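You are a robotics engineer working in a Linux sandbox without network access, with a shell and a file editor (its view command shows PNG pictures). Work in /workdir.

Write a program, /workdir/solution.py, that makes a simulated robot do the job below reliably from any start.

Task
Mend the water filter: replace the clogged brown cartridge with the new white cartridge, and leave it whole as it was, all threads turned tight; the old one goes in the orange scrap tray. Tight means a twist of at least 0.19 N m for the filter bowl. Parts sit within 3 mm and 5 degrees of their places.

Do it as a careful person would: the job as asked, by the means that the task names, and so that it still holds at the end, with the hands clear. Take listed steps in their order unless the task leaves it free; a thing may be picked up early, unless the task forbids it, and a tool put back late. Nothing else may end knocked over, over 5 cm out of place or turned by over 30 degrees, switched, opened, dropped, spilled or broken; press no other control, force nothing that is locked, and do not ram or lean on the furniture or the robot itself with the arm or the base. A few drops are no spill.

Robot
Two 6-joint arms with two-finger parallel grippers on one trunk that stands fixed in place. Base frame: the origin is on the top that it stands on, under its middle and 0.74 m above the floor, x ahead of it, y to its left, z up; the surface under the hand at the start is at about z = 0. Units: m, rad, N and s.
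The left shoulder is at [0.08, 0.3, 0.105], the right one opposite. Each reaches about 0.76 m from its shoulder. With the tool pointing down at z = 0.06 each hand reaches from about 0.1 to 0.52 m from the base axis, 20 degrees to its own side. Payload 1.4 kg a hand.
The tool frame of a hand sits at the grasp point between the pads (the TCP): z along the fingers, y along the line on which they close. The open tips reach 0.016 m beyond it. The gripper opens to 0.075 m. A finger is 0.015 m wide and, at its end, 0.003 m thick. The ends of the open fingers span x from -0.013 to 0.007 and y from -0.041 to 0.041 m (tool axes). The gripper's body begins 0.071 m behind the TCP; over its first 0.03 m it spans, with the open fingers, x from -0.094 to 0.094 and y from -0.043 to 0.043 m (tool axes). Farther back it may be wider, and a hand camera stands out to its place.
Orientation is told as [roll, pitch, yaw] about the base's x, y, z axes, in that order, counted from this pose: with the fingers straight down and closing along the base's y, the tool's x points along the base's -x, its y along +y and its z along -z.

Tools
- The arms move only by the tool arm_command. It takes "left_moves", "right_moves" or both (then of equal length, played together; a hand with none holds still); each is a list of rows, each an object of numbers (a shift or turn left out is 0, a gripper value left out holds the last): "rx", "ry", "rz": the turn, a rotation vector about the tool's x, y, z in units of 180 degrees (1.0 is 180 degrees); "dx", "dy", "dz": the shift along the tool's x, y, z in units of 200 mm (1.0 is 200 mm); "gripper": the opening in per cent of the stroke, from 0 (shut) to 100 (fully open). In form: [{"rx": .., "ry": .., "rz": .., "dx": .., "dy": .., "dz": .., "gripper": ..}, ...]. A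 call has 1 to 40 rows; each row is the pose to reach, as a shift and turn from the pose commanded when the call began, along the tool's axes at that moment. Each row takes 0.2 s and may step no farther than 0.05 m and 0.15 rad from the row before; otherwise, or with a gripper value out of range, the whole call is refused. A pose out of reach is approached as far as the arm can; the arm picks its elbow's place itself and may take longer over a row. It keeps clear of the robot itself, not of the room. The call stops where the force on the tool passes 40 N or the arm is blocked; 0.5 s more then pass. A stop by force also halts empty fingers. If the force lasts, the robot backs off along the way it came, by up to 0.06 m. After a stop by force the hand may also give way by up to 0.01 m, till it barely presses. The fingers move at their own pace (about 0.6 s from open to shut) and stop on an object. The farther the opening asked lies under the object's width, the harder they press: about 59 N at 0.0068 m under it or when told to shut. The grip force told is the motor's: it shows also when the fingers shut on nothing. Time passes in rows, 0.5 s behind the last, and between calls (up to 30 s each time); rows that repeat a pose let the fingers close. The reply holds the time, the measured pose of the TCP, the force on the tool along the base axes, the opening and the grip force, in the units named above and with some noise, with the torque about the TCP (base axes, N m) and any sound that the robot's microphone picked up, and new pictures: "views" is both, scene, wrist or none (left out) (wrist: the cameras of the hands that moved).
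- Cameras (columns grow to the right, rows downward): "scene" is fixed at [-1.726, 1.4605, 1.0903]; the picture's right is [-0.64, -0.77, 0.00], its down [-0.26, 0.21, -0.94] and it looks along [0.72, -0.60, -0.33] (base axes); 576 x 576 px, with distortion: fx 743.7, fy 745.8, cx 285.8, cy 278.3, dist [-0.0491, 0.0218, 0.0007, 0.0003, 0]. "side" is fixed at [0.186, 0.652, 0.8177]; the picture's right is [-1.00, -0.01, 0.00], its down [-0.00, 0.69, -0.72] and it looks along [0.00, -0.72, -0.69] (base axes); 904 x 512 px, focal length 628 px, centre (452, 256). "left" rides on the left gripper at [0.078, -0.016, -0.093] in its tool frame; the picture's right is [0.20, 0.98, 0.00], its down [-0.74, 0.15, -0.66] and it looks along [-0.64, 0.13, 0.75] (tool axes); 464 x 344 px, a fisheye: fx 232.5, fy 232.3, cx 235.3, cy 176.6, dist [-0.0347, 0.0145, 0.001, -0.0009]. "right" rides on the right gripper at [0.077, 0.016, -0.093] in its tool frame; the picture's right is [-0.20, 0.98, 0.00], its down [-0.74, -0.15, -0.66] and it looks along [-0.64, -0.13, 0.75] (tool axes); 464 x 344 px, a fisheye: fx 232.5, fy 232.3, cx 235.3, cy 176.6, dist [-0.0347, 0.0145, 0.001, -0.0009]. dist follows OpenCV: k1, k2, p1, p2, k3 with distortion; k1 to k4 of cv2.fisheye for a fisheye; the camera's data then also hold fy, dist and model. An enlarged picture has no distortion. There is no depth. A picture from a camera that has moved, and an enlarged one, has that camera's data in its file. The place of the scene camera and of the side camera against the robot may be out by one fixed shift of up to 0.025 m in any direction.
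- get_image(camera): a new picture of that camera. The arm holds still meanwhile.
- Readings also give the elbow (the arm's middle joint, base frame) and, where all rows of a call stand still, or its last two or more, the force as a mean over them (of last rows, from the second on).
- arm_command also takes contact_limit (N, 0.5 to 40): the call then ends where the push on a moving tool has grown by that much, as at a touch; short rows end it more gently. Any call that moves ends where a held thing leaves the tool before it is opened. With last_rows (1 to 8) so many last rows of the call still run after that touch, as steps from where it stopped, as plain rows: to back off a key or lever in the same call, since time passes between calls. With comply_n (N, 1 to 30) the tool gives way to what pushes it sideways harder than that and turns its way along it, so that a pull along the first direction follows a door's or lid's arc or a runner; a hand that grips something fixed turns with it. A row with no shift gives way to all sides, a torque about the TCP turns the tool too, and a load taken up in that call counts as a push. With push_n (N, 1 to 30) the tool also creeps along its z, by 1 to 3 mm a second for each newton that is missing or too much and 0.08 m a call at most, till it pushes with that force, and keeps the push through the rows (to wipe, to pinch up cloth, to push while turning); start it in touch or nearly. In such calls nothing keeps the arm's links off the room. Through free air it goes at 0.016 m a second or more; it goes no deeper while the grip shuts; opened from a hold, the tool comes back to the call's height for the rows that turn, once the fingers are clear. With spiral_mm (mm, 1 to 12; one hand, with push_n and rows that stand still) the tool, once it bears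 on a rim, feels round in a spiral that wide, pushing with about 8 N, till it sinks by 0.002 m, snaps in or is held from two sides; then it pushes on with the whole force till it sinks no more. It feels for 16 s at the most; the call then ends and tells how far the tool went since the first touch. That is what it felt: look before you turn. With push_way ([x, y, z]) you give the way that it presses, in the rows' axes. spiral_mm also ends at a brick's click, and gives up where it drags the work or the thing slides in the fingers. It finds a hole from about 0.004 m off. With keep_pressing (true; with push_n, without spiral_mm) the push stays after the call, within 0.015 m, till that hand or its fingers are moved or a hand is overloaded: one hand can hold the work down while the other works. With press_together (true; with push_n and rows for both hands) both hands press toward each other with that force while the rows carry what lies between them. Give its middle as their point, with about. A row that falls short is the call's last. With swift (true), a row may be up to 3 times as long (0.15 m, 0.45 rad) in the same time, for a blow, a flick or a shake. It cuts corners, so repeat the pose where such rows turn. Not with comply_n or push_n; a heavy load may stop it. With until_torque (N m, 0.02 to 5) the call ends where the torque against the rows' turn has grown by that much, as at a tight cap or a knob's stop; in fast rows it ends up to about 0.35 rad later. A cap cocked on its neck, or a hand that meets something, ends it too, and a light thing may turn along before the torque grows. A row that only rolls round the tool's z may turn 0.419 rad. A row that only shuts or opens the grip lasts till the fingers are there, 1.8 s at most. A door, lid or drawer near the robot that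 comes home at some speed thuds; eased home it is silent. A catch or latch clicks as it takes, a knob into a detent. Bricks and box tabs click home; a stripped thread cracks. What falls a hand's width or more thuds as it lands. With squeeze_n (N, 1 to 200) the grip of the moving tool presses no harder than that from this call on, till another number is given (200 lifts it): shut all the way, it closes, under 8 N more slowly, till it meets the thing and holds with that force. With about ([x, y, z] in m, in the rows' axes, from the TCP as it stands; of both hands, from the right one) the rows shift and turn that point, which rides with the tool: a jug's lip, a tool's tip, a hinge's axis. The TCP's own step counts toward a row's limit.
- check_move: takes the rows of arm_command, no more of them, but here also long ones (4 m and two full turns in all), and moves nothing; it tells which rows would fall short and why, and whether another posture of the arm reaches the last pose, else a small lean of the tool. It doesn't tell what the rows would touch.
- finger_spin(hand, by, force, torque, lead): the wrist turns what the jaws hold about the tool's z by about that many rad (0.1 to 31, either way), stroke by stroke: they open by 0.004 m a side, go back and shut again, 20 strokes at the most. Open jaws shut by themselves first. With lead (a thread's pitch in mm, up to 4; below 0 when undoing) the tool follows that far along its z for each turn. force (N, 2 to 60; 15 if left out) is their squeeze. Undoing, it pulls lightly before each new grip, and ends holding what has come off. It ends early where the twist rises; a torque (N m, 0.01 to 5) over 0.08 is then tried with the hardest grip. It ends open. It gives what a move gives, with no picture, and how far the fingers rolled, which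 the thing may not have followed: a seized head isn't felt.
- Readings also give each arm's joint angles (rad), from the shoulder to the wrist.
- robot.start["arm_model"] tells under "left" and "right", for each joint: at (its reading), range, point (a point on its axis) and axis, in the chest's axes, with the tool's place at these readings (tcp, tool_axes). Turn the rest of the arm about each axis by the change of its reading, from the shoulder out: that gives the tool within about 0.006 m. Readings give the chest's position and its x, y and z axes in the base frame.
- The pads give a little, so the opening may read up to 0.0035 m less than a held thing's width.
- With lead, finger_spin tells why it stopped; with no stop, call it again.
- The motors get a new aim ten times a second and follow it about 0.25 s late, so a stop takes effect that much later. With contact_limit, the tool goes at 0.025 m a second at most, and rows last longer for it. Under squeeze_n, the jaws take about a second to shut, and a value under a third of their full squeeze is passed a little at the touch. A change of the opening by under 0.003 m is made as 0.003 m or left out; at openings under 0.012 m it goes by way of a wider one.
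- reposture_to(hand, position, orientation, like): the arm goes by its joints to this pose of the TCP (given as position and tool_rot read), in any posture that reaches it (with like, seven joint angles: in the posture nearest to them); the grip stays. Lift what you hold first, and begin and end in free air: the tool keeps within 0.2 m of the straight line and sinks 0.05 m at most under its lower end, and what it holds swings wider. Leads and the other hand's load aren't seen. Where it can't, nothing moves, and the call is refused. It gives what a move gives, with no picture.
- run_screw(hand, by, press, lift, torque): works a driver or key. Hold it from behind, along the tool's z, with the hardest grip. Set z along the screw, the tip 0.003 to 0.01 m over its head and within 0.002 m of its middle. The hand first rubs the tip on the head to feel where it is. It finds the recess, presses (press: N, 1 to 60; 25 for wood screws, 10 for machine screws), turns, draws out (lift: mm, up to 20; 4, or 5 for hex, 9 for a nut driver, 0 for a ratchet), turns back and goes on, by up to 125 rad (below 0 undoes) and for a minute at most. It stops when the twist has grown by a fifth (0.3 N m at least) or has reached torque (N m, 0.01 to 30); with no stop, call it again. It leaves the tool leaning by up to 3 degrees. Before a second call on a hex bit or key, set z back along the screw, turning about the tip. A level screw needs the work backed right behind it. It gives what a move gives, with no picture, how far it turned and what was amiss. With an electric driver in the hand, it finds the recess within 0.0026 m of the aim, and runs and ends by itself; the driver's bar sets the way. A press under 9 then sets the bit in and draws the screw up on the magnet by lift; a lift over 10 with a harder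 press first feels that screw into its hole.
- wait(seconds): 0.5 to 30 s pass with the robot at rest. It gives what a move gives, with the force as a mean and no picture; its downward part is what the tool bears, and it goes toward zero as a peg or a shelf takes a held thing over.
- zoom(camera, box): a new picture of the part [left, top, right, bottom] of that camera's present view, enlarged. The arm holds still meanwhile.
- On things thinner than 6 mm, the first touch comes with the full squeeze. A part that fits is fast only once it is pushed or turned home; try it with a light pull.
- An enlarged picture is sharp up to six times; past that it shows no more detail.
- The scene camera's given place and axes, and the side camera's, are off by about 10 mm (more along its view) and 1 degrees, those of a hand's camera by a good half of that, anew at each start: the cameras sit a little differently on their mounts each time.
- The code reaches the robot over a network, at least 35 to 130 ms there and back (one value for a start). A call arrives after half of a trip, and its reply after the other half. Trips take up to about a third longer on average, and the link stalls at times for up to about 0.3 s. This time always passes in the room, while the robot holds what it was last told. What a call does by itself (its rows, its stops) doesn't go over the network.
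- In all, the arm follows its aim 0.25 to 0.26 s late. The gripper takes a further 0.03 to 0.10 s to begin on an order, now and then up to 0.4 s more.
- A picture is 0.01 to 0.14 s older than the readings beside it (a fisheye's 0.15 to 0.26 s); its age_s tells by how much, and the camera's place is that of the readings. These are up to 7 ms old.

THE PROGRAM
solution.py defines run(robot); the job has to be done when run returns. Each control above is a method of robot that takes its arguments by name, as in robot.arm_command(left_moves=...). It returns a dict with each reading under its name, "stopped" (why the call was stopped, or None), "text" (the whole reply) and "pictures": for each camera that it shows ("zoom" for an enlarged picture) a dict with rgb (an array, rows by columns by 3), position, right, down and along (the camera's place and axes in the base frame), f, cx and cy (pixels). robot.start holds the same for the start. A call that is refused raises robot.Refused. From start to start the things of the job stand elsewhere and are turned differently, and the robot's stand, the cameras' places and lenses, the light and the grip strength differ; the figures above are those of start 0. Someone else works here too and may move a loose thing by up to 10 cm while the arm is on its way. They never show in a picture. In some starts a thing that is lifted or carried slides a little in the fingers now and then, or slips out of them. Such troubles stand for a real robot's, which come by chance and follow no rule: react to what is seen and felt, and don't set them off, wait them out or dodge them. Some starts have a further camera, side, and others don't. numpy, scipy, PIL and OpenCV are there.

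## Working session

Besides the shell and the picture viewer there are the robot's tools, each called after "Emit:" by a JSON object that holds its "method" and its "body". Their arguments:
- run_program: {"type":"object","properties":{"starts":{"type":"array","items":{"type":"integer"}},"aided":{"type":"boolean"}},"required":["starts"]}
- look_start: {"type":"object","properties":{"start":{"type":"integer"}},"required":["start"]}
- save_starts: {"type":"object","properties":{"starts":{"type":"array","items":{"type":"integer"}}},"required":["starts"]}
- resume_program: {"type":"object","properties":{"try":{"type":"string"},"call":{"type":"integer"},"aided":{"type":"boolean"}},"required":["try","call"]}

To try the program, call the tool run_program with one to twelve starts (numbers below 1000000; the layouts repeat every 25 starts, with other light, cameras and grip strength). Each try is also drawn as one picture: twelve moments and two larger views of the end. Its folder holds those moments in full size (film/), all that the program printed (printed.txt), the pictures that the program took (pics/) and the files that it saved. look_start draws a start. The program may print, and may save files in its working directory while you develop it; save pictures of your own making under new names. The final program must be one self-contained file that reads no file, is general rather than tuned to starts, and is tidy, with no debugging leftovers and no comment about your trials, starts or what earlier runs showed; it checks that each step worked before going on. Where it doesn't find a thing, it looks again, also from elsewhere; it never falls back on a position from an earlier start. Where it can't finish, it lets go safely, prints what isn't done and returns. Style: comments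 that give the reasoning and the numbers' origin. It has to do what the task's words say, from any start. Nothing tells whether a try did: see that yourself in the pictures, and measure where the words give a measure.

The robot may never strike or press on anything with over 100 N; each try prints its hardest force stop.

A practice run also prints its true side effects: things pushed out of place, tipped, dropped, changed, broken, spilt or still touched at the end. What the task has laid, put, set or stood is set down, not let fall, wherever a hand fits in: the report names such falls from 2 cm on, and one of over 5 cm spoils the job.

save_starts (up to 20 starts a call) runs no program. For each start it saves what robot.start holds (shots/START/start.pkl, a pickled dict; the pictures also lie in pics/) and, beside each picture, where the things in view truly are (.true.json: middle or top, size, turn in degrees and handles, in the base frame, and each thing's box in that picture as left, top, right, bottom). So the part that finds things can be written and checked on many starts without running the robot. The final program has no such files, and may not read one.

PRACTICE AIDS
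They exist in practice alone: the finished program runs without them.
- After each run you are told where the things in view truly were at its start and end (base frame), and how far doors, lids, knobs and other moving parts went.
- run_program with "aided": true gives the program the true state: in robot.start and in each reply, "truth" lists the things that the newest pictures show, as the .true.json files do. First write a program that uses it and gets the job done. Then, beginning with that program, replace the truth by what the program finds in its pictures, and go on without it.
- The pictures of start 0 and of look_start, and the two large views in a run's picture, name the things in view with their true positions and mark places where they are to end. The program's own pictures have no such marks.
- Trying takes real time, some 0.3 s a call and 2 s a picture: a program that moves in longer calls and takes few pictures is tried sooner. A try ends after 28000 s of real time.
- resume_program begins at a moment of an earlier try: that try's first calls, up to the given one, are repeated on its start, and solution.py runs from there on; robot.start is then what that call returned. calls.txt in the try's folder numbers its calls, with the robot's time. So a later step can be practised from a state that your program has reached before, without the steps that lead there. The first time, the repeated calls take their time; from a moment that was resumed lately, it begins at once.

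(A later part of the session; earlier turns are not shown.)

```bash
cd /workdir && wc -l src/p?.py && cat src/p8.py
```

```text
  170 src/p1.py
  324 src/p2.py
  227 src/p3.py
  155 src/p4.py
  111 src/p5.py
  105 src/p6.py
  291 src/p7.py
  451 src/p8.py
 1834 total

    # ---------------------------------------------------------- handling

    def rest(self, arm):
        if len(arm.line(arm.rest, 0.005)) > 1:
            arm.travel(arm.rest)

    def steer(self, arm, thing, seen, goal, tolerance):
        """Moves the hand until a picture shows it at goal(seen). Returns the thing's pose as last seen."""
        def miss():
            point, (p, R) = arm.held.pose[0] if arm.held else PINCH, goal(seen)
            off = (p - arm.pose[0] + (R - arm.pose[1]) @ point) @ seen[1]
            return np.hypot(norm(off * [1, 1, 0.3 if arm.held else 1]), 0.02 * norm(rotvec(R @ arm.pose[1].T)))

        for attempt in range(8):
            if miss() < tolerance:
                break
            # Where the play in the joints makes the hand overshoot, whole steps would hunt round the goal.
            arm.glide(goal(seen) if attempt < 3 else between(arm.pose, goal(seen), 3)[1])
            seen = self.sight(arm, thing, seen)
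        if miss() > tolerance + (0.0015 if arm.held and BOWL not in arm.held.parts else 0.003):
            raise Trouble(f"the {arm.side} hand stays {miss():.4f} m off its place at the {thing.name}")
        return seen

    def sight(self, arm, thing, seen):
        view = self.look(arm, thing)
        if arm.held:
            self.measure_load(view)
        return self.follow(view, thing, seen)

    def close_in(self, arm, pile, seen, slot, back):
        """From that far back, brings the open fingers round a pile until it is at slot in tool axes."""
        R = arm.aim[1]
        for left in [back] + [stage for stage in (0.05, 0.02, 0) if stage < back - 0.02]:
            seen = self.steer(arm, pile, seen, lambda at: backed(mated(slot, at, R), left), 0.0015 + 0.05 * left)
            arm.way_out = backed(arm.aim, back - left)
        return seen

    def approach(self, arm, pile, level, hold, yaw, back):
        """Sets the open hand for a hold on the parts from that level up. Returns the pile's pose as seen."""
        self.rest(arm.other)
        arm.grip(FULL_OPENING)
        goal = shifted(grasp(hold, yaw), pile.pose[0] + level * UP)
        arm.travel(backed(goal, back))
        seen = self.find(arm, pile, np.clip(arm.clearance(*goal, pile, FULL_OPENING), ENOUGH, 0.025))
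        return self.close_in(arm, pile, seen, raised(inverse(grasp(hold, 0)), -level), back)

    def clasp(self, arm, width, squeeze):
        """The pads give by up to 0.0035, and the knob is 0.003 wider across its corners."""
        arm.grip(0, squeeze)
        if not -0.005 < arm.gap - width < 0.004:
            raise Trouble(f"the {arm.side} fingers shut to {arm.gap:.4f} m where {width:.4f} m was due")

    def withdraw(self, arm, opening=FULL_OPENING):
        """Takes the strain off the wrist, so that it doesn't spring, then opens and draws back."""
        arm.play([arm.pose])
        arm.grip(opening)
        arm.held = None
        arm.back_out()

    def take(self, pile, parts, arm, hold, yaw):
        """Grips parts, lifts them clear of their pile, and sees what has come up."""
        level, back, lift = pile.level(parts[0]), stand_off(parts, hold), lift_of(parts, pile)
        seen = self.approach(arm, pile, level, hold, yaw, back)
        self.clasp(arm, 2 * Pile(parts).reach, SQUEEZE)
        seen = self.sight(arm, pile, seen)
        start, whole = arm.pose, compose(inverse(arm.pose), seen)
        heights = np.linspace(0, lift, int(lift / 0.028) + 1)[1:]  # the bowl has only 0.003 to spare round the stack
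        arm.nudge(shifted(start, heights[0] * seen[1][:, 2]), 0.004)
        risen = arm.pose[0][2] - start[0][2]
        slipped = arm.misses(Pile(parts))
        load = parts if slipped else None
        if not slipped and risen > 0.7 * heights[0]:
            load = self.parting(self.look(arm, pile), pile, parts, seen, whole)
        if not load:
            self.lower(arm, risen)
            self.screwed = pile is self.filter and parts[0] is BOWL
            raise Trouble(f"the {parts[0].name} didn't come up")
        lifted = pile.level(load[0])
        arm.held, arm.way_out = Pile(load, raised(whole, lifted)), shifted(start, lift * seen[1][:, 2])
        arm.hold, arm.stance = Hold(hold.height + level - lifted, hold.tilt), yawed(-yaw) @ seen[1]
        del pile.parts[-len(load):]
        if pile.parts:
            self.place(pile, pile.pose)
        else:
            self.forget(pile)
        if slipped:
            raise Trouble(f"the {parts[0].name} slipped out")
        for height in heights[:-1]:
            seen = self.centre(arm, pile, seen, lifted + height, start[1], 0.002)
        if len(heights) > 1:
            arm.glide(shifted(arm.pose, heights[0] * seen[1][:, 2]))
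        arm.way_out = None

    def parting(self, view, pile, parts, seen, whole):
        """What came up and sits well in the hand: the parts meant, a mesh without its cartridge, or None.

        A cartridge's edges are faint in the shade of its mesh, so one that has stayed behind has to show clearly.
        """
        def fit(some, pose, spread):
            return view.fit(Pile(some).shape(), pose, spread, Pile(some).pivot) if some else Sight(pose, 0, 0)

        screens, choices = view.screens, [(evidence(fit(pile.parts, seen, likely(0.002, 0.015))), None)]
        for load, doubt in [(parts, 0)] + [([LOWER_MESH], 0.045)] * (parts[1:] == [LOWER_MESH]):
            view.screens = screens
            came = fit(load, compose(view.tool, raised(whole, pile.level(load[0]))), likely(0.002, 0.015))
            view.screens = screens + [(Pile(load).screen(), came.pose)]
            stayed = fit(pile.parts[:-len(load)], seen, likely(0.005, 0.08))
            choices.append((evidence(came, stayed) - doubt, load if came.match > 0.55 else None))
        return max(choices, key=lambda choice: choice[0])[1]

    def centre(self, arm, pile, seen, height, R, tolerance):
        """Brings the load's underside onto a pile's axis at that height."""
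        return self.steer(arm, pile, seen, lambda at: mated(arm.held.pose, raised(at, height), R), tolerance)

    def hover(self, arm, place, yaw):
        """Carries the load until its underside is at place."""
        self.rest(arm.other)
        arm.travel(mated(arm.underside(), (place, yawed(yaw) @ arm.stance), leaning(yaw, arm.hold.tilt)))

    def lower(self, arm, depth):
        """Goes down until the load stands, and returns how far that was.

        Then the reading no longer follows, or the force rises. In free air the lag changes by under 0.005.
        """
        heights, forces, lag = [arm.pose[0][2]], [arm.force[2]], arm.pose[0] - arm.aim[0]
        while heights[0] - heights[-1] < depth and norm(arm.pose[0] - arm.aim[0] - lag) < 0.007:
            stopped = arm.play([shifted(arm.aim, -0.0025 * UP)])
            heights.append(arm.pose[0][2])
            forces.append(arm.force[2])
            if stopped:
                raise Trouble(f"the {arm.side} hand was stopped on its way down: {stopped}")
            if len(heights) > 3 and (heights[-4] - heights[-1] < 0.0025 or forces[-1] > np.median(forces[:-1]) + 7):
                break
        return heights[0] - heights[-1]

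    def set_aside(self, arm):
        """Stands the load on the table. That works by feel, so also with a load that has slid out of sight."""
        pile = arm.held
        place, yaw = self.free_place(arm, pile.parts, arm.hold)
        self.hover(arm, place + 0.045 * UP, yaw)
        self.measure_load(self.look(arm), needed=False)
        above = mated(arm.underside(), (place + 0.045 * UP, yawed(yaw) @ arm.stance), arm.aim[1])
        arm.glide(shifted(above, -0.01 * UP))
        depth = self.lower(arm, 0.06)
        self.measure_load(self.look(arm), needed=False)
        foot = compose(arm.pose, arm.underside())[0]
        # The readings are up to 0.025 out, or more if place after place seems too high.
        if depth >= 0.06 or foot[2] > 0.025 + 0.01 * self.failures:
            self.places = self.places[norm((self.places - place)[:, :2], axis=1) > 0.07]
            arm.glide(above)
            raise Trouble(f"the place meant for the {pile.name} isn't bare table")
        self.piles.append(pile)
        self.room_to_press *= 0.5 if pile.parts == [WHITE] else 1  # it won't get much better than this
        self.place(pile, (foot * [1, 1, 0], LEVEL))
        arm.way_out = backed(arm.pose, stand_off(pile.parts, arm.hold))
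        self.withdraw(arm)
        self.find(arm, pile)

    def scrap(self, arm, yaw):
        self.hover(arm, self.tray.pose[0] + 0.055 * UP, yaw)
        seen, arm.way_out = self.find(arm, self.tray), arm.aim
        for height in (0.055, self.tray.floor + 0.022):  # one that has fallen over has its spigot on the underside
            arm.glide(mated(arm.underside(), raised(seen, height), arm.aim[1]))
            seen = self.sight(arm, self.tray, seen)
        if not 0.005 < self.lower(arm, 0.035) < 0.035:
            raise Trouble("the tray's floor isn't where it was seen")
        arm.way_out = backed(arm.pose, 0.06)
        self.withdraw(arm, 0.066)  # the tray is only 0.11 wide

    def stack(self, arm, target, yaw):
        """Puts the load on a pile: centres it over the spigot by sight, lowers it and sees that it is home."""
        parts = arm.held.parts
        level, lift = Pile(target.parts + parts).level(parts[0]), lift_of(parts, target)
        # A hand that tilts far has its camera near the bowl's rim, and sees the stack only from further back.
        back = np.interp(arm.hold.tilt, [30 * DEG, 45 * DEG], [0, 0.07]) * heading(yaw) * (BOWL in parts)
        self.hover(arm, target.pose[0] + (level + lift) * UP - back, yaw)
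        R, seen = arm.aim[1], self.find(arm, target)
        seen, arm.way_out = self.centre(arm, target, seen, level + lift, R, 0.003), arm.aim
        # A step down can overshoot by a fifth of its length, so the last before the spigot is short.
        for height in np.linspace(lift, 0.021, int(lift / 0.027) + 1)[1:]:
            seen = self.centre(arm, target, seen, level + height, R, 0.002)
        seen = self.centre(arm, target, seen, level + 0.012, R, 0.001)
        for allowance in np.linspace(0.002, SPIGOT / 2, 4):  # the height is measured to about 0.001
            seen, offset = self.seat(arm, target, seen, level, R)
            if offset[2] < allowance and (parts == [LOWER_MESH] or norm(offset[:2]) < 0.003):
                break
            arm.glide(shifted(arm.pose, (0.012 - offset[2]) * seen[1][:, 2]))
            seen = self.centre(arm, target, self.sight(arm, target, seen), level + 0.012, R, 0.0006)
        else:
            raise Trouble(f"the {parts[0].name} doesn't go home on the {target.name}")
        target.parts += parts
        self.place(target, target.pose)
        arm.way_out = backed(arm.pose, stand_off(parts, arm.hold))
        self.withdraw(arm)
        if target is self.filter and parts != [BOWL]:
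            self.inspect(arm, Pile(parts))
        self.find(arm, target)

    def inspect(self, arm, load):
        """Sees that parts still sit square on the filter once let go. Cocked ones are gripped again as they stand."""
        view = self.look(arm, self.filter)
        place = raised(first_sight(view, self.filter).pose, self.filter.level(load.parts[0]))
        sight = view.fit_widely(load.shape(), place, likely(0.005, 0.1), load.pivot)
        there = sight.match > load.least_match
        if there and norm(swing(place[1][:, 2], sight.pose[1][:, 2])) < 5 * DEG:
            return
        del self.filter.parts[-len(load.parts):]
        self.place(self.filter, self.filter.pose)
        self.mislay(load, place[0])
        if there:
            seen = self.close_in(arm, load, sight.pose, inverse(grasp(arm.hold, 0)), stand_off(load.parts, arm.hold))
            self.clasp(arm, 2 * load.reach, SQUEEZE)
            load.pose = compose(inverse(arm.pose), self.sight(arm, load, seen))
            self.forget(load)
            arm.held, arm.way_out = load, shifted(arm.pose, lift_of(load.parts, self.filter) * UP)
        raise Trouble(f"the {load.name} didn't stay square on the filter")

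    def seat(self, arm, target, seen, level, R):
        """Goes down until the load rests. Returns the pile as last seen, and how far the load is off its seat."""
        for _ in range(3):
            arm.nudge(mated(arm.held.pose, raised(seen, level - 0.0015), R), 0.002)
            if arm.held.parts == [LOWER_MESH]:  # it hides its cartridge, so the depth has to tell
                self.press(arm, -seen[1][:, 2])
            else:
                seen = self.sight(arm, target, seen)
            offset = compose(inverse(raised(seen, level)), compose(arm.pose, arm.held.pose))[0]
            if not 0.001 < offset[2] < SPIGOT / 2:  # it is home, or stands on the spigot
                break
        return seen, offset

    def press(self, arm, way):
        """A push fit takes up to 25 N. The reading may be 5 N out, and a step adds up to 5 N."""
        arm.grip(0, 200)
        for _ in range(25):
            if arm.play([shifted(arm.aim, 0.0015 * way)]) or -arm.force @ way > 30:
                arm.play([arm.pose])
                return
        raise Trouble("the mesh meets nothing to press on")

    def pull_apart(self, arm):
        """The other hand takes the brown cartridge from below, and the two pull it off the mesh."""
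        other, (middle, yaw) = arm.other, meeting(arm)
        self.rest(other)
        lying = middle + 0.015 * heading(yaw), leaning(yaw, -90 * DEG)  # with its underside toward the other arm
        arm.travel(mated(arm.held.pose, lying, leaning(yaw, 90 * DEG + STRAIGHT)))
        self.measure_load(self.look(arm))
        pair = Pile(arm.held.parts, compose(arm.pose, arm.held.pose))
        slot = compose(inverse(grasp(FROM_BELOW, 0)), UPSIDE_DOWN)
        other.grip(FULL_OPENING)
        other.travel(backed(mated(slot, pair.pose, leaning(yaw + np.pi, 90 * DEG + STRAIGHT)), 0.075))
        other.way_out = other.aim
        seen = self.close_in(other, pair, self.offered(arm, pair), slot, 0.075)
        self.clasp(other, 2 * BROWN.radius, 200)
        arm.grip(0, 200)
        slot = compose(inverse(other.pose), self.sight(other, pair, seen))
        ways = {arm: arm.pose[1] @ arm.held.pose[1][:, 2], other: -other.pose[1] @ slot[1][:, 2]}
        starts, pulls = {hand: hand.pose for hand in ways}, np.linspace(0.002, 0.03, 15)
        for _ in range(2):  # after a pull that was cut short, the cartridge may be too loose to be let go
            play({hand: [shifted(hand.aim, way * pull) for pull in pulls] for hand, way in ways.items()})
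            play({hand: [hand.pose] for hand in ways})  # only with the strain off do the readings tell the distance
            parted = sum((hand.pose[0] - starts[hand][0]) @ way for hand, way in ways.items()) > 2 * SPIGOT
            if parted:
                break
        if not parted or other.misses(pair):
            raise Trouble("the brown cartridge didn't come away in the other hand")
        other.held, other.hold, other.stance, other.way_out = Pile([BROWN], slot), FROM_BELOW, LEVEL, None
        arm.shed(BROWN)
        for hand in ways:
            hand.grip(0, SQUEEZE)
        play({hand: hand.line(shifted(hand.aim, 0.03 * way)) for hand, way in ways.items()})
        for hand in ways:
            self.measure_load(self.look(hand))

    def offered(self, arm, pair):
        """The pose of cartridge and mesh as the other hand sees them. Only that one sees if the cartridge has gone."""
        view, mesh = self.look(arm.other), Pile([LOWER_MESH], raised(pair.pose, BROWN.height))
        both, bare = (view.fit_widely(it.shape(), it.pose, likely(0.012, 0.06), it.pivot) for it in (pair, mesh))
        if both.match > 0.56:  # a true fit gives over 0.65, one on a bare mesh up to 0.45
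            return both.pose
        if bare.match < 0.6:
            raise Trouble("the brown cartridge can't be made out from the other hand")
        arm.shed(BROWN)
        self.mislay(Pile([BROWN]), pair.pose[0])
        raise Moved("the brown cartridge has fallen off the mesh")

    # --------------------------------------------------------- the thread

    def strokes(self, way):
        """Works the knob like a ratchet, counter-clockwise (way 1) or clockwise (-1).

        Each time that the knob is freshly gripped, yields the arm, the filter as seen and the angle to turn by.
        """
        arm, hold, yaw, angle = ratchet(self.arms, self.filter)
        seen = self.approach(arm, self.filter, self.filter.level(BOWL), hold, yaw + angle * (way < 0), 0.06)
        R, self.drift = arm.aim[1], np.zeros(3)
        while True:
            self.clasp(arm, KNOB, SQUEEZE)
            start, loose = arm.aim, self.filter.loose
            yield arm, seen, way * angle
            arm.play([arm.pose])
            arm.grip(KNOB + 0.02)
            axis = seen[1][:, 2]
            start = shifted(start, (self.filter.loose - loose) * axis)
            back = arc(arm.aim, seen, rotvec(start[1] @ arm.aim[1].T) @ axis, 0.12)
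            # The way back is 0.004 higher, or the open tips would drag the cap along.
            arm.play([shifted(pose, 0.004 * axis) for pose in bent(back, start[0] - back[-1][0])] + [start])
            arm.way_out = backed(start, 0.06)
            slot = raised(inverse(grasp(hold, 0)), -self.filter.level(BOWL))
            seen = self.sight(arm, self.filter, seen)
            seen = self.steer(arm, self.filter, seen, lambda at: mated(slot, at, R), 0.003)

    def turn(self, arm, seen, angle, step, **options):
        """One stroke, along the thread. Returns whether it was stopped, and how far it went.

        Where the knob pulls the hand off its arc, the next stroke allows for that: a strained thread binds.
        """
        R, strain, axis = arm.pose[1], arm.pose[0] - arm.aim[0], seen[1][:, 2]
        poses = bent(arc(arm.aim, seen, angle, step), PITCH * angle / (2 * np.pi) * axis + self.drift)
        stopped = arm.play(poses[1:], **options)
        if not stopped:
            self.drift = (self.drift + 0.7 * (arm.pose[0] - arm.aim[0] - strain)).clip(-0.008, 0.008)
        turned = rotvec(arm.pose[1] @ R.T) @ axis
        self.filter.loose = np.clip(self.filter.loose + PITCH * turned / (2 * np.pi), 0, THREAD)
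        arm.way_out = backed(arm.pose, 0.06)
        return stopped, abs(turned)

    def lifts(self, arm, seen):
        """A light pull: a bowl in its thread rises by under 0.003, a free one by nearly all of it."""
        arm.play([arm.pose])
        start, axis = arm.pose, seen[1][:, 2]
        arm.play(arm.line(shifted(start, 0.007 * axis), 0.004))
        rise = (arm.pose[0] - start[0]) @ axis
        arm.nudge(shifted(start, -0.0015 * axis), 0.004)  # right back down, so that it doesn't drop when let go
        return rise > 0.0035

    def unscrew(self):
        total, free = 0.0, 0
        for arm, seen, angle in self.strokes(1):
            total += self.turn(arm, seen, angle, 0.12)[1]
            free = free + 1 if self.filter.loose > 0.85 * THREAD and self.lifts(arm, seen) else 0
            if free == 2:
                break
            if total > 12 * np.pi:
                raise Trouble("the bowl doesn't come off its thread")
        self.screwed = False
        self.withdraw(arm)

    def twist(self, arm, seen):
        """Winds up the wrist in small steps. Returns the greatest twist that the bowl stands still against."""
        greatest = 0.0
        for _ in range(10):
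            arm.play(arc(arm.aim, seen, -2 * DEG, 1)[-1:] * 3)
            greatest = max(greatest, (arm.torque + np.cross(arm.pose[0] - seen[0], arm.force)) @ seen[1][:, 2])
            if greatest > TIGHT:
                break
        return greatest

    def tighten(self):
        self.screwed, total = True, 0.0
        for arm, seen, angle in self.strokes(-1):
            arm.play([shifted(arm.aim, -0.002 * seen[1][:, 2])])  # a light push starts the thread
            stopped, turned = self.turn(arm, seen, angle, 0.06, until_torque=0.3)
            total += turned
            if stopped and turned < 20 * DEG and self.twist(arm, seen) > TIGHT:
                break
            if total > 12 * np.pi:
                raise Trouble("the bowl doesn't come tight")
        self.withdraw(arm)
        if self.filter.loose > THREAD / 2:
            self.unscrew()
            raise Trouble("the bowl binds before the end of its thread")

    # ----------------------------------------------------------- mishaps

    def recover(self):
        """After a failed step: takes the hands out of their work, and notes what they have lost."""
        for arm in sorted(self.arms, key=lambda arm: bool(arm.held)):
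            if arm.held and arm.misses(arm.held):
                self.lose(arm)
            elif arm.way_out and arm.held:
                arm.back_out()
            elif arm.way_out:
                self.withdraw(arm)

    def lose(self, arm):
        """The load has slipped out. It is astray, unless a picture shows it on the pile that it was just over."""
        lost, arm.held, foot = arm.held, None, compose(arm.pose, arm.held.pose)[0]
        under = [pile for pile in self.piles if norm((foot - seat_on(pile, lost.parts)) * [1, 1, 0.15]) < 0.04]
        self.mislay(lost, foot)
        arm.way_out = backed(arm.pose, 0.06 if under or arm.way_out else 0)
        self.withdraw(arm)
        for pile in under[:1]:
            view, both = self.look(arm, pile), Pile(pile.parts + lost.parts, pile.pose)
            if evidence(first_sight(view, both)) > evidence(first_sight(view, pile)):
                self.forget(lost)
                pile.parts += lost.parts
                self.place(pile, pile.pose)

    def work(self):
        """Goes from step to step. A thing that has moved calls for a new plan; a failure also for a new way."""
        for _ in range(MAX_STEPS):
            try:
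                self.recover()
                while self.astray:
                    self.seek(min(self.astray, key=lambda thing: thing.name))
                if self.step():
                    return
                self.failures = self.replans = 0
            except Moved as trouble:
                self.replans += 1
                if self.replans > MAX_REPLANS:
                    raise
                print(f"Planning anew: {trouble}.")
            except (Trouble, self.robot.Refused) as trouble:
                self.failures += 1
                if self.failures > MAX_FAILURES:
                    raise
                print(f"Trying again: {trouble}.")
                for arm in self.arms:
                    arm.failed.append(arm.joints(arm.pose))
        raise Trouble("the job takes too many steps")

    def clear_hands(self):
        """Sets down whatever is still held, and takes the hands away."""
        for arm in self.arms * 3:
            try:
                self.recover()
                if arm.held:
                    self.set_aside(arm)
                self.rest(arm)
            except (Trouble, self.robot.Refused) as trouble:
                print(f"The {arm.side} hand isn't clear yet: {trouble}.")

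    def undone(self):
        at_hand = [part for pile in self.piles + [arm.held for arm in self.arms if arm.held] for part in pile.parts]
        missing = [part.name for part in MENDED if part not in self.filter.parts]
        state = f"the filter lacks the {', '.join(missing)}" if missing else "the bowl isn't tight"
        return state + "; the brown cartridge isn't in the tray" * (BROWN in at_hand)


def run(robot):
    job = Job(robot)
    try:
        job.survey()
        job.work()
        brown = "slipped out and wasn't seen again, so it may not be in" if job.vanished else "is in"
        print(f"The filter is whole and tight. The brown cartridge {brown} the tray.")
    except (Trouble, robot.Refused) as trouble:
        print(f"Not done, since {trouble}: {job.undone()}.")
    job.clear_hands()
```

```bash
cd /workdir && cat src/p7.py
```

```text
# ----------------------------------------------------------------- the job

class Moved(Trouble):
    """A thing isn't where the plan had it, so the plan is made anew."""


SQUEEZE = 30  # N, for carrying and for the knob, round which the fingers then slip before 1.1 N m
# Over the thread's last 30 degrees the twist rises to about 0.33 N m, then the bowl meets its seat.
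# 0.19 N m is asked, and the arm's friction adds up to 0.15 to the reading.
TIGHT = 0.42

MAX_STEPS = 80  # the job takes 17 to 21 if all goes well
MAX_FAILURES, MAX_REPLANS = 5, 8  # in a row

# Where each hand looks from: (turn of the arm toward the middle, roll of the hand, reach).
FIRST_LOOKS = [(0, 100), (55, 100), (55, -100), (0, -100), (-55, -100), (-55, 100)]
FURTHER_LOOKS = [(-28, 70, 0.32), (28, 70, 0.32), (80, 40), (80, -100), (28, -70, 0.32), (-28, -70, 0.32), (-70, 0)]


class Job:
    """Keeps track of where every part is, and picks each step from that. So a failed step can be taken up again."""

    def __init__(self, robot):
        self.robot, self.room = robot, fixtures()
        self.arms = [Arm(robot, side, self.room) for side in ("left", "right")]
        self.arms[0].other, self.arms[1].other = self.arms[::-1]
        self.filter, self.tray, self.leaflet = Pile(CLOGGED), Tray(), Leaflet()
        self.piles = [self.filter, Pile([WHITE])]  # all that stands; a held pile is with its arm
        self.filter.loose, self.screwed = 0.0, True
        self.places = None  # where the table is bare
        self.room_to_press = 1.8 * ENOUGH  # with less, the white cartridge is moved into the open first
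        self.astray, self.vanished = set(), []  # things that have to be looked for, and parts that weren't found
        self.replans = self.failures = 0  # how often the present step has been planned anew, and has failed
        self.drift = np.zeros(3)  # how far the readings stray from the true arc in a stroke on the knob

    # ------------------------------------------------------------ seeing

    def place(self, thing, pose):
        thing.pose = pose
        self.room[thing] = thing.body()
        self.astray.discard(thing)
        if thing is self.filter:
            self.room["wall"] = wall_behind(pose, self.leaflet.pose)

    def forget(self, pile):
        self.piles.remove(pile)
        self.astray.discard(pile)
        del self.room[pile]

    def mislay(self, pile, over):
        """Notes that a pile has fallen from about that point."""
        self.piles.append(pile)
        self.place(pile, (over * [1, 1, 0], LEVEL))
        self.astray.add(pile)

    def pile_of(self, part):
        return next((pile for pile in self.piles if part in pile.parts), None)

    def look(self, arm, at=None):
        picture = self.robot.get_image(camera=arm.side)["pictures"][arm.side]
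        if arm.camera is arm.given_camera:
            measure_mount(arm, picture)
        view = View(arm, picture)
        arm.pose = view.tool
        view.screens = [(pile.shape(), pile.pose) for pile in self.piles if at and pile not in {at} | self.astray]
        return view

    def survey(self):
        """Lifts both hands over everything, measures the cameras' mounts and finds the things."""
        for arm in self.arms:
            measure_mount(arm, self.robot.start["pictures"][arm.side])
        if play({arm: rise(arm) for arm in self.arms}):
            raise Trouble("a hand was stopped as it rose")
        self.room["unseen"] = unseen(self.arms[0].foot)
        views, missing = [], [self.leaflet, self.tray, *self.piles]
        for looks in (FIRST_LOOKS, FURTHER_LOOKS):
            for arm in self.arms:
                views += self.tour(arm, looks)
                learn_table(arm, [view for view in views if view.arm is arm])
            for thing in missing:
                thing.pose = place_in(views, thing)
            missing = [thing for thing in missing if not thing.pose]
            if not missing:
                break
        if missing or any(arm.camera is arm.given_camera for arm in self.arms):
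            raise Trouble(f"the {missing[0].name} wasn't found" if missing else "a camera doesn't show its fingers")
        del self.room["unseen"]
        self.places = bare_table(views)
        for thing in (self.leaflet, self.tray, *self.piles):
            self.place(thing, thing.pose)

    def tour(self, arm, looks):
        for look in looks:
            try:
                arm.travel(arm.look_pose(*look))
            except Blocked:
                continue
            yield self.look(arm)
        self.rest(arm)

    def seek(self, thing):
        """Looks from high up, with each hand that is free to roll, for a thing that has been moved or has fallen."""
        cells = norm(GRID - thing.pose[0], axis=-1) < 0.4
        for known in (self.tray, *self.piles):
            if known not in self.astray:
                cells &= known.body()(GRID + 0.01 * UP) > 0.018
        for looks, arm in itertools.product((FIRST_LOOKS, FURTHER_LOOKS), self.arms):
            if arm.held and arm.held.parts != [LOWER_MESH]:
                continue
            if not arm.other.held:
                self.rest(arm.other)
            views = list(self.tour(arm, looks))
            if thing.parts == UPPER_PARTS and place_in(views, Pile(UPPER_PARTS[:2]), cells):  # the fall parted them
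                self.mislay(Pile(thing.parts[2:]), thing.pose[0])
                del thing.parts[2:]
            pose = place_in(views, thing, cells)
            if pose:
                return self.place(thing, pose)
        if thing.parts != [BROWN]:
            raise Trouble(f"the {thing.name} is nowhere to be seen")
        # Its colour hides it in the tray. Wherever it is, the filter can be mended without it.
        self.forget(thing)
        self.vanished += thing.parts

    def find(self, arm, thing, leeway=0.025):
        """The first close look at a thing: its pose as this arm's readings have it here.

        The plan holds if the thing is within the leeway. That grows with each new plan,
        since the two arms may disagree for good, by up to 0.05.
        """
        view = self.look(arm, thing)
        if arm.held:
            self.measure_load(view)
        sight = first_sight(view, thing)
        if sight.match < thing.least_match:
            found = search(view, thing, norm(GRID - thing.pose[0], axis=-1) < 0.16)
            if not found and thing is self.filter:  # it is bolted down, so it takes another view
                raise Trouble("the filter can't be made out")
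            if not found:
                self.astray.add(thing)
                raise Moved(f"the {thing.name} isn't in sight")
            sight = found[0][1]
        planned = thing.pose[0]
        self.place(thing, levelled(view, sight.pose))
        if norm(thing.pose[0] - planned) > leeway + 0.01 * self.replans:
            raise Moved(f"the {thing.name} stands {norm(thing.pose[0] - planned):.3f} m from where it was seen")
        return sight.pose

    def follow(self, view, thing, seen):
        """A thing's pose after a short move, in which the readings drift by a few mm."""
        for scale in (1, 3):
            sight = view.fit(thing.shape(), seen, scale * likely(0.003, 0.012), thing.pivot)
            if sight.match > thing.least_match - 0.07:
                return sight.pose
        raise Moved(f"the {thing.name} was lost from sight")

    def measure_load(self, view, needed=True):
        """Updates how the load sits in the hand, as it may slide. The pads keep it in the middle and square."""
        held = view.arm.held
        pinch = (PINCH - held.pose[0]) @ held.pose[1]

        def fit(parts, slid, spread, swivel):
            up = held.level(parts[0]) - slid
            return view.fit(Pile(parts).shape(), compose(view.tool, raised(held.pose, up)),
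                            likely([spread, 0.0007, spread], [0.015, swivel, 0.015], view.tool[1]), pinch - up * UP)

        near, wider = fit(held.parts, 0, 0.0015, 0.02), fit(held.parts, 0, 0.006, 0.12)
        guesses = [(wider if wider.match > near.match + 0.06 else near, held.parts, 0)]
        if guesses[0][0].match < 0.6:  # a true fit mostly gives more, a false one under 0.45
            for slid in np.arange(0.012, held.top - pinch[2], 0.011):
                guesses.append((fit(held.parts, slid, 0.006, 0.2), held.parts, slid))
                if held.parts == UPPER_PARTS and slid > 0.02:  # the pads have left the mesh, so the resin may be gone
                    guesses.append((fit(UPPER_PARTS[2:], slid, 0.006, 0.2), UPPER_PARTS[2:], slid))
        sight, parts, _ = max(guesses, key=lambda guess: guess[0].match - 0.1 * (guess[2] > 0))
        if sight.match < 0.48:
            if needed:
                raise Trouble(f"the {held.name} can't be made out in the hand")
            return
        fallen = held.parts[:-len(parts)]
        held.parts, held.pose = list(parts), compose(inverse(view.tool), sight.pose)
        view.screens.append((held.screen(), sight.pose))
        if fallen:
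            self.mislay(Pile(fallen), sight.pose[0])
            raise Moved(f"the {fallen[0].name} has slipped out")

    # ---------------------------------------------------------- deciding

    def next_parts(self):
        """What to take next, or None when all is in place."""
        old, new, mesh = self.pile_of(BROWN), self.pile_of(WHITE), self.pile_of(LOWER_MESH)
        first = next((part for part in (BOWL, RESIN) if old and part in old.parts), None)
        if not first and mesh is not new:
            room = max(self.prospect(arm, [LOWER_MESH], PRESS) for arm in self.pressers())
            first = WHITE if room < self.room_to_press else None  # to where the mesh can be pressed on
        first = first or (BROWN if old else LOWER_MESH if mesh is not new else self.wanted())
        return first and self.pile_of(first).parts[self.pile_of(first).parts.index(first):]

    def wanted(self):
        return next((part for part in MENDED if part not in self.filter.parts), None)

    def pressers(self):
        """The arms that had best press the mesh on: they get at it, and the other can scrap what hangs on it."""
        pile = self.pile_of(LOWER_MESH)
        parts = [part for part in pile.parts if part in (BROWN, LOWER_MESH)]
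        able = [arm for arm in self.arms
                if BROWN not in parts or self.prospect(arm.other, [BROWN], FROM_BELOW) > ENOUGH]
        near = [arm for arm in able if access(arm, pile, pile.foot_of(parts[0]), parts, holds(parts)[0])[0] > ENOUGH]
        return near or able or self.arms

    def destination(self, parts):
        """Where parts belong just now; None means anywhere on the table."""
        if BROWN in parts:
            return self.tray if len(parts) == 1 else HANDS if len(parts) == 2 else None
        if parts == [LOWER_MESH]:
            return self.pile_of(WHITE)
        due = parts[0] is self.wanted() and parts != [WHITE] and BROWN not in self.filter.parts
        return self.filter if due else None

    def prospect(self, arm, parts, hold):
        """The clearance with which an arm with this hold can bring parts to where they belong."""
        target = self.destination(parts)
        if hold.tilt != STRAIGHT and (target is HANDS or parts == [LOWER_MESH]):
            return -1.0
        if target is HANDS:
            return min(self.prospect(arm.other, [BROWN], FROM_BELOW), self.prospect(arm, [LOWER_MESH], PRESS))
        return access(arm, target, seat_on(target, parts), parts, hold)[0] if target else AMPLE

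    def free_place(self, arm, parts, hold):
        """A place on the table for parts, out of the way, from which they can go on. Returns it with a yaw."""
        places = self.places * [1, 1, 0]
        bodies = [body for key, body in self.room.items() if key != "table"] + [hand.base for hand in self.arms]
        space = np.min([self.places[:, 2]] + [body(places + 0.005 * UP) for body in bodies], 0)
        # The hands come at each thing from their arms' side.
        lanes = [rod(hand.foot, thing.pose[0], 0)(places) for hand in self.arms for thing in (self.tray, *self.piles)]
        merit = 2 * space.clip(0, 0.08) + np.min(lanes, 0).clip(0, 0.15) - 0.1 * norm(places - [0.25, 0, 0], axis=1)
        merit += space.clip(0.08, 0.12)
        usable = (space > Pile(parts).reach + 0.022) & (norm(places - arm.foot, axis=1) < 0.6)
        if parts == [WHITE]:  # it stays there to have the mesh pressed on
            onward = [(hand, WHITE.height, [LOWER_MESH], PRESS) for hand in self.pressers()]
        else:
            onward = [(hand, 0, parts, way) for hand in self.arms for way in holds(parts)
                      if self.destination(parts) and self.prospect(hand, parts, way) > ENOUGH]
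        best, choice = ENOUGH / 2, None
        for place in places[usable][np.argsort(-merit[usable])]:
            clear, yaw = access(arm, "place", place, parts, hold)
            if onward and clear > best:
                clear = min(clear, max(access(hand, "place", place + z * UP, *how)[0] for hand, z, *how in onward))
            if clear > best:
                best, choice = clear, (place, yaw)
            if best > AMPLE - 0.005:
                break
        if not choice:
            raise Trouble(f"there is no free place for the {parts[0].name}")
        return choice

    def step(self):
        """Does the next thing. Returns True once the filter is whole and tight."""
        loaded = sorted((arm for arm in self.arms if arm.held), key=lambda arm: BROWN not in arm.held.parts)
        if loaded:
            return self.deliver(loaded[0])
        parts = self.next_parts()
        if not parts:
            self.tighten()
            return True
        return self.unscrew() if self.screwed else self.fetch(parts)

    def fetch(self, parts):
        """Takes parts with an arm that can also deliver them, or else with one that can bring them nearer."""
        pile, choices = self.pile_of(parts[0]), []
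        for arm in self.arms:
            for rank, hold in enumerate(holds(parts)):
                clear, yaw = access(arm, pile, pile.foot_of(parts[0]), parts, hold)
                if clear > -ENOUGH / 2:
                    both = min(clear, self.prospect(arm, parts, hold))
                    choices.append(((both > ENOUGH, (both if both > ENOUGH else clear) - 0.002 * rank), arm, hold, yaw))
        if not choices:
            raise Trouble(f"neither hand gets at the {parts[0].name}")
        self.take(pile, parts, *max(choices, key=lambda choice: choice[0])[1:])

    def deliver(self, arm):
        parts, hold = arm.held.parts, arm.hold
        target = self.destination(parts)
        regrip = (self.failures > 1 or arm.slide() > 0.015) and target is not self.tray
        if not target or regrip or self.prospect(arm, parts, hold) < ENOUGH / 2:
            return self.set_aside(arm)
        if target is HANDS:
            return self.pull_apart(arm)
        yaw = access(arm, target, seat_on(target, parts), parts, hold)[1]
        return self.scrap(arm, yaw) if target is self.tray else self.stack(arm, target, yaw)
```

```bash
cd /workdir && cat dev/ed.py && cat src/dev0.py && cat dev/m1.py && cat dev/all.sh && cat d.sh b.sh src/x0.py src/x1.py
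```

```text
def sub(f,a,b,n=1):
    s=open('/workdir/src/'+f).read(); assert s.count(a)>=1,(f,a); open('/workdir/src/'+f,'w').write(s.replace(a,b) if n==0 else s.replace(a,b,n))
def func(f,name,text,indent='    '):
    """replace def name up to the next thing at the same or lower indent"""
    import re
    s=open('/workdir/src/'+f).read(); m=re.search(r'^%sdef %s\(.*?(?=\n\n+(?:%s)?\S|\Z)'%(indent,name,indent),s,re.S|re.M); assert m,name
    tail=s[m.end():]; open('/workdir/src/'+f,'w').write(s[:m.start()]+text.strip('\n')+(tail if tail else '\n'))


# DEV ONLY
import pickle, time, os, traceback, glob
np.set_printoptions(precision=1, suppress=True, linewidth=250)
PARTS={p.name:p for p in CLOGGED+[WHITE]}
class D: n=0; t=0; views=[]; out=None; truth=None; depth=0
def say(*a):
    D.out=D.out or open('dev.txt','w'); print('%4d %6.1f'%(D.n,D.t),' '*D.depth,*a,file=D.out,flush=True)
def mm(v): return '['+' '.join('%.1f'%(x*1000) for x in v)+']'
def dg(v): return '['+' '.join('%.1f'%(x/DEG) for x in v)+']'
def tstr(T,keys=None):
    return ' '.join('%s(%d %d %d t%d%s)'%(t['name'].replace('clogged ','').replace('filter ','').replace('orange scrap ','')[:4],*np.round(np.array(t['centre'])*1000),t['tilt'],' y%d'%t['yaw'] if 'bowl' in t['name'] else '') for t in sorted([t for t in T if 'centre' in t and 'leaflet' not in t['name']],key=lambda t:t['centre'][2]))
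class Proxy:
    def __init__(s,r): s.r=r; s.start=r.start; s.Refused=r.Refused
    def __getattr__(s,name):
        def f(**kw):
            D.n+=1; r=getattr(s.r,name)(**kw); D.t=r.get('t',D.t); D.last=r
            if 'truth' in r: D.truth=r['truth']
            if name=='check_move' and 'every row is in reach' not in r['text']: say('CHECK',r['text'][:300].replace('\n',' '))
            if name=='arm_command':
                extra=[l for l in r['text'].split('\n') if not any(l.startswith(k) for k in('t:','left_','right_','chest','left joints allow','right joints allow','stops so far','head pan'))]
                if extra or r['stopped']: say('NOTE',r['stopped'],extra)
            return r
        return f
_play=play
def play(moves, gripper=None, **options):
    r=_play(moves,gripper,**options)
    for a in moves: say('.',a.side[0],'n%d'%len(moves[a]),'' if gripper is None else 'g%d'%gripper,*options.values(),'p',mm(a.pose[0]),'aim-p',mm(a.aim[0]-a.pose[0]),dg(rotvec(a.aim[1]@a.pose[1].T)),'F',a.force,'T',mm(a.torque),'gap %.1f'%(a.gap*1000),*['Y%d/%d'%(t['yaw'],t['centre'][2]*1000) for t in D.truth or [] if 'bowl' in t['name'] and 'centre' in t])
    return r
_fit=View.fit
def fit(s,shape,pose,spread,*a,**k):
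    r=_fit(s,shape,pose,spread,*a,**k)
    if hasattr(s,'rec'):
        s.rec['fits'].append((vars(shape),pose,r.pose,r.match,r.length,[(vars(x),p) for x,p in s.screens],spread,a,k))
        if not D.quiet: say('fit %.2f L%.2f'%(r.match,r.length),'at',mm(r.pose[0]),'moved',mm(r.pose[0]-pose[0]),'lean',dg(r.pose[1][:2,2]),'<-',traceback.extract_stack()[-2].name)
    return r
View.fit=fit; D.quiet=False
_look=Job.look
def look(s,arm,at=None):
    v=_look(s,arm,at); pic=dict(D.last['pictures'][arm.side])
    v.rec=dict(n=D.n,side=arm.side,pic=pic,gap=arm.gap,camera=arm.camera,given=arm.given_camera,tint=arm.table_tint,fits=[],truth=D.last.get('truth')); D.views.append(v.rec)
    if D.last.get('truth') and not D.quiet: say('LOOK',arm.side[0],tstr(D.last['truth']))
    return v
Job.look=look
def desc(x):
    if isinstance(x,Arm): return x.side
    if isinstance(x,(Pile,Tray)): return x.name
    if isinstance(x,Hold): return 'h%.3f/t%d'%(x.height,round(x.tilt/DEG))
    if isinstance(x,list): return '+'.join(p.name[:3] for p in x)
    if isinstance(x,float): return '%.4f'%x
    if isinstance(x,Part): return x.name
    return ''
def traced(name):
    g=getattr(Job,name)
    def f(s,*a):
        say('>',name,*[desc(x) for x in a]); D.depth+=1; q=D.quiet; D.quiet=q or name in('survey','seek')
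        try: r=g(s,*a)
        except Trouble as e: say('! TROUBLE',e); raise
        finally: D.depth-=1; D.quiet=q
        if name in('parting','lower','lifts','twist'): say('<',name,desc(r) or r)
        if name=='seat': say('OFFSET',mm(r[1]))
        return r
    setattr(Job,name,f)
for _n in 'inspect survey seek lose take set_aside scrap stack pull_apart unscrew tighten recover parting lower lifts press twist withdraw close_in centre seat'.split(): traced(_n)
def pstate(p): return p and dict(vars(p),parts=[x.name for x in p.parts])
def pload(d):
    if not d: return None
    p=Pile([]); vars(p).update(d); p.parts=[PARTS[n] for n in d['parts']]; return p
SKIP=('astray','base','robot','room','arms','filter','tray','leaflet','piles','other','held','hold')
_step=Job.step
def step(s):
    st=dict(n=D.n,start=s.robot.start,piles=[pstate(p) for p in s.piles],tray=s.tray.pose,leaflet=s.leaflet.pose,job={k:v for k,v in vars(s).items() if k not in SKIP},
            arms=[(pstate(a.held),a.hold and tuple(a.hold),{k:v for k,v in vars(a).items() if k not in SKIP}) for a in s.arms])
    pickle.dump(st,open('state_%d.pkl'%D.n,'wb')); say('STEP',[desc(p.parts) for p in s.piles],[a.held and desc(a.held.parts) for a in s.arms])
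    if STOP_AT and STOP_AT(s): raise SystemExit
    return _step(s)
Job.step=step; STOP_AT=None
_run=run
def run(robot):
    r=Proxy(robot); t0=time.time()
    if robot.start.get('t',0)>1:
        st=pickle.load(open(open('/workdir/resume.txt').read().strip(),'rb')); D.n=st['n']; r.start=st['start']
        def survey(s):
            s.piles=[pload(p) for p in st['piles']]; s.filter=s.piles[0]; s.tray.pose=st['tray']; s.leaflet.pose=st['leaflet']; vars(s).update(st['job'])
            for a,(h,hold,v) in zip(s.arms,st['arms']): vars(a).update(v); a.held=pload(h); a.hold=hold and Hold(*hold)
            for a in s.arms:
                a.note(robot.start)
                if norm(a.pose[0]-a.aim[0])>0.02: a.aim=a.pose
            for th in (s.tray,s.leaflet,*s.piles): s.place(th,th.pose)
            s.room['wall']=wall_behind(s.filter.pose,s.leaflet.pose)
        Job.survey=survey
    try: _run(r)
    except SystemExit: pass
    except Exception: say(traceback.format_exc()); print(traceback.format_exc()[-600:])
    finally: pickle.dump(D.views,open('views.pkl','wb')); say('END real %.0f cpu %.0f'%(time.time()-t0,time.process_time()))
# logic test: perfect robot, stubbed perception
exec(open('/workdir/dev/off.py').read()); exec(compile(open('/workdir/solution.py').read(),'solution.py','exec'))
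import traceback
exec(open('/workdir/src/audit.py').read())
say=mm=lambda *a:0
class V:
    def __init__(s,arm): s.arm=arm; s.tool=arm.pose; s.screens=[]; s.eye=arm.pose[0]
    def fit(s,shape,pose,*a): return Sight(pose,0.9,0.3)
    fit_widely=fit
class J(Job):
    def look(s,arm,at=None): return V(arm)
    def survey(s):
        T=truth(s.n); play({a:rise(a) for a in s.arms})
        for k,th in (('leaflet',s.leaflet),('filter',s.filter),('white',s.piles[1]),('tray',s.tray)): s.place(th,(T[k][0],yawed(T[k][1])))
        s.room['wall']=wall_behind(s.filter.pose,s.leaflet.pose)
        G=GRID[::4,::4].reshape(-1,3); w=np.min([G[:,0]+.06,.59-G[:,0],.54-abs(G[:,1])],0)
        if s.n%25 in(1,2): w=np.min([G[:,0]+.06,(.344-G[:,0]*.82-G[:,1]*.72),G[:,1]+.56],0)
        for a in s.arms: w=np.minimum(w,a.base(G)-.005)
        for k,b in s.room.items():
            if k!='table': w=np.minimum(w,b(G+.003*UP)-.012)
        s.places=G+w[:,None]*UP
        if s.n>=25:
            g=np.random.default_rng(s.n)
            for th in (s.filter,s.piles[1],s.tray,s.leaflet): s.place(th,shifted(th.pose,g.normal(0,.008,3)*[1,1,0]))
            th=(s.piles[1],s.tray)[g.integers(2)]; p0=th.pose
            for _ in range(200):
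                p=shifted(p0,heading(np.array(g.uniform(0,6.3)))*g.uniform(.03,.1))
                if min([b(p[0]+.005*UP) for k,b in s.room.items() if k is not th and k!='table']+[a.base(p[0]) for a in s.arms])>th.reach+.03 and p[0][0]>0: s.place(th,p); s.log.append('moved %s(%.2f,%.2f)'%(th.name[:5],*p[0][:2])); break
        for a in s.arms: s.rest(a)
    def clasp(s,arm,width,squeeze): s.robot.W[arm.side]=width; Job.clasp(s,arm,width,squeeze)
    def parting(s,view,pile,parts,seen,whole): return parts
    def take(s,pile,parts,arm,hold,yaw):
        s.want=parts[0]; s.log.append('%s take %s t%d'%(arm.side[0],parts[0].name[:5],round(hold.tilt/DEG))); Job.take(s,pile,parts,arm,hold,yaw)
    def set_aside(s,arm): Job.set_aside(s,arm); s.log.append('aside(%.2f,%.2f)'%tuple(s.piles[-1].pose[0][:2]))
    def lower(s,arm,depth): d=depth-.02 if depth>.04 else .015; arm.play(arm.line(shifted(arm.aim,-d*UP))); return d
    def lifts(s,arm,seen): return s.filter.loose>=THREAD
    def press(s,arm,way): pass
    def tighten(s):
        for k,(arm,seen,angle) in enumerate(s.strokes(-1)):
            s.turn(arm,seen,angle,.06)
            if k==2: break
        s.log.append('%s tight %d'%(arm.side[0],angle/DEG)); s.withdraw(arm)
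class M(Mock):
    W={}
    def arm_command(s,**kw):
        Mock.arm_command(s,**kw)
        for k in s.G: s.G[k]=max(s.G[k],s.W.get(k,0)) if s.G[k]<.01 else s.G[k]
        return s.reply()
for n in map(int,sys.argv[1:]):
    m=M(n%25); j=J(m); j.n=n; j.log=[]; t0=time.time()
    try:
        j.survey()
        for _ in range(25):
            if j.step(): break
        for a in j.arms: j.rest(a)
        print(n,'OK' if j.filter.parts==MENDED else 'BAD',round(m.t),m.calls,round(time.time()-t0),'; '.join(j.log) if __import__('os').environ.get('LOG') else audit(),flush=True)
    except Trouble as e: print(n,'TROUBLE',e,'; '.join(j.log),[f.name for f in traceback.extract_tb(e.__traceback__)][2:],flush=True)
cd /workdir; ./b.sh p1.py p2.py p3.py p4.py p5.py p6.py p7.py p8.py; a=${1:-0}; (python3 dev/m1.py $(seq $a $((a+12))) > /tmp/a.txt 2>&1 &  python3 dev/m1.py $(seq $((a+13)) $((a+24))) > /tmp/b.txt 2>&1; wait); cat /tmp/a.txt /tmp/b.txt | sed 's/ take//g; s/aside//g' | cut -c1-320
#!/bin/sh
cd /workdir; ./b.sh p1.py p2.py p3.py p4.py p5.py p6.py p7.py p8.py dev0.py "$@"; python3 -c "import solution"
#!/bin/sh
cd /workdir/src; cat "$@" > ../solution.py
MAX_FAILURES = 3
MAX_STEPS = 34
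MAX_FAILURES = 3
STOP_AT=lambda s: WHITE in s.filter.parts
```

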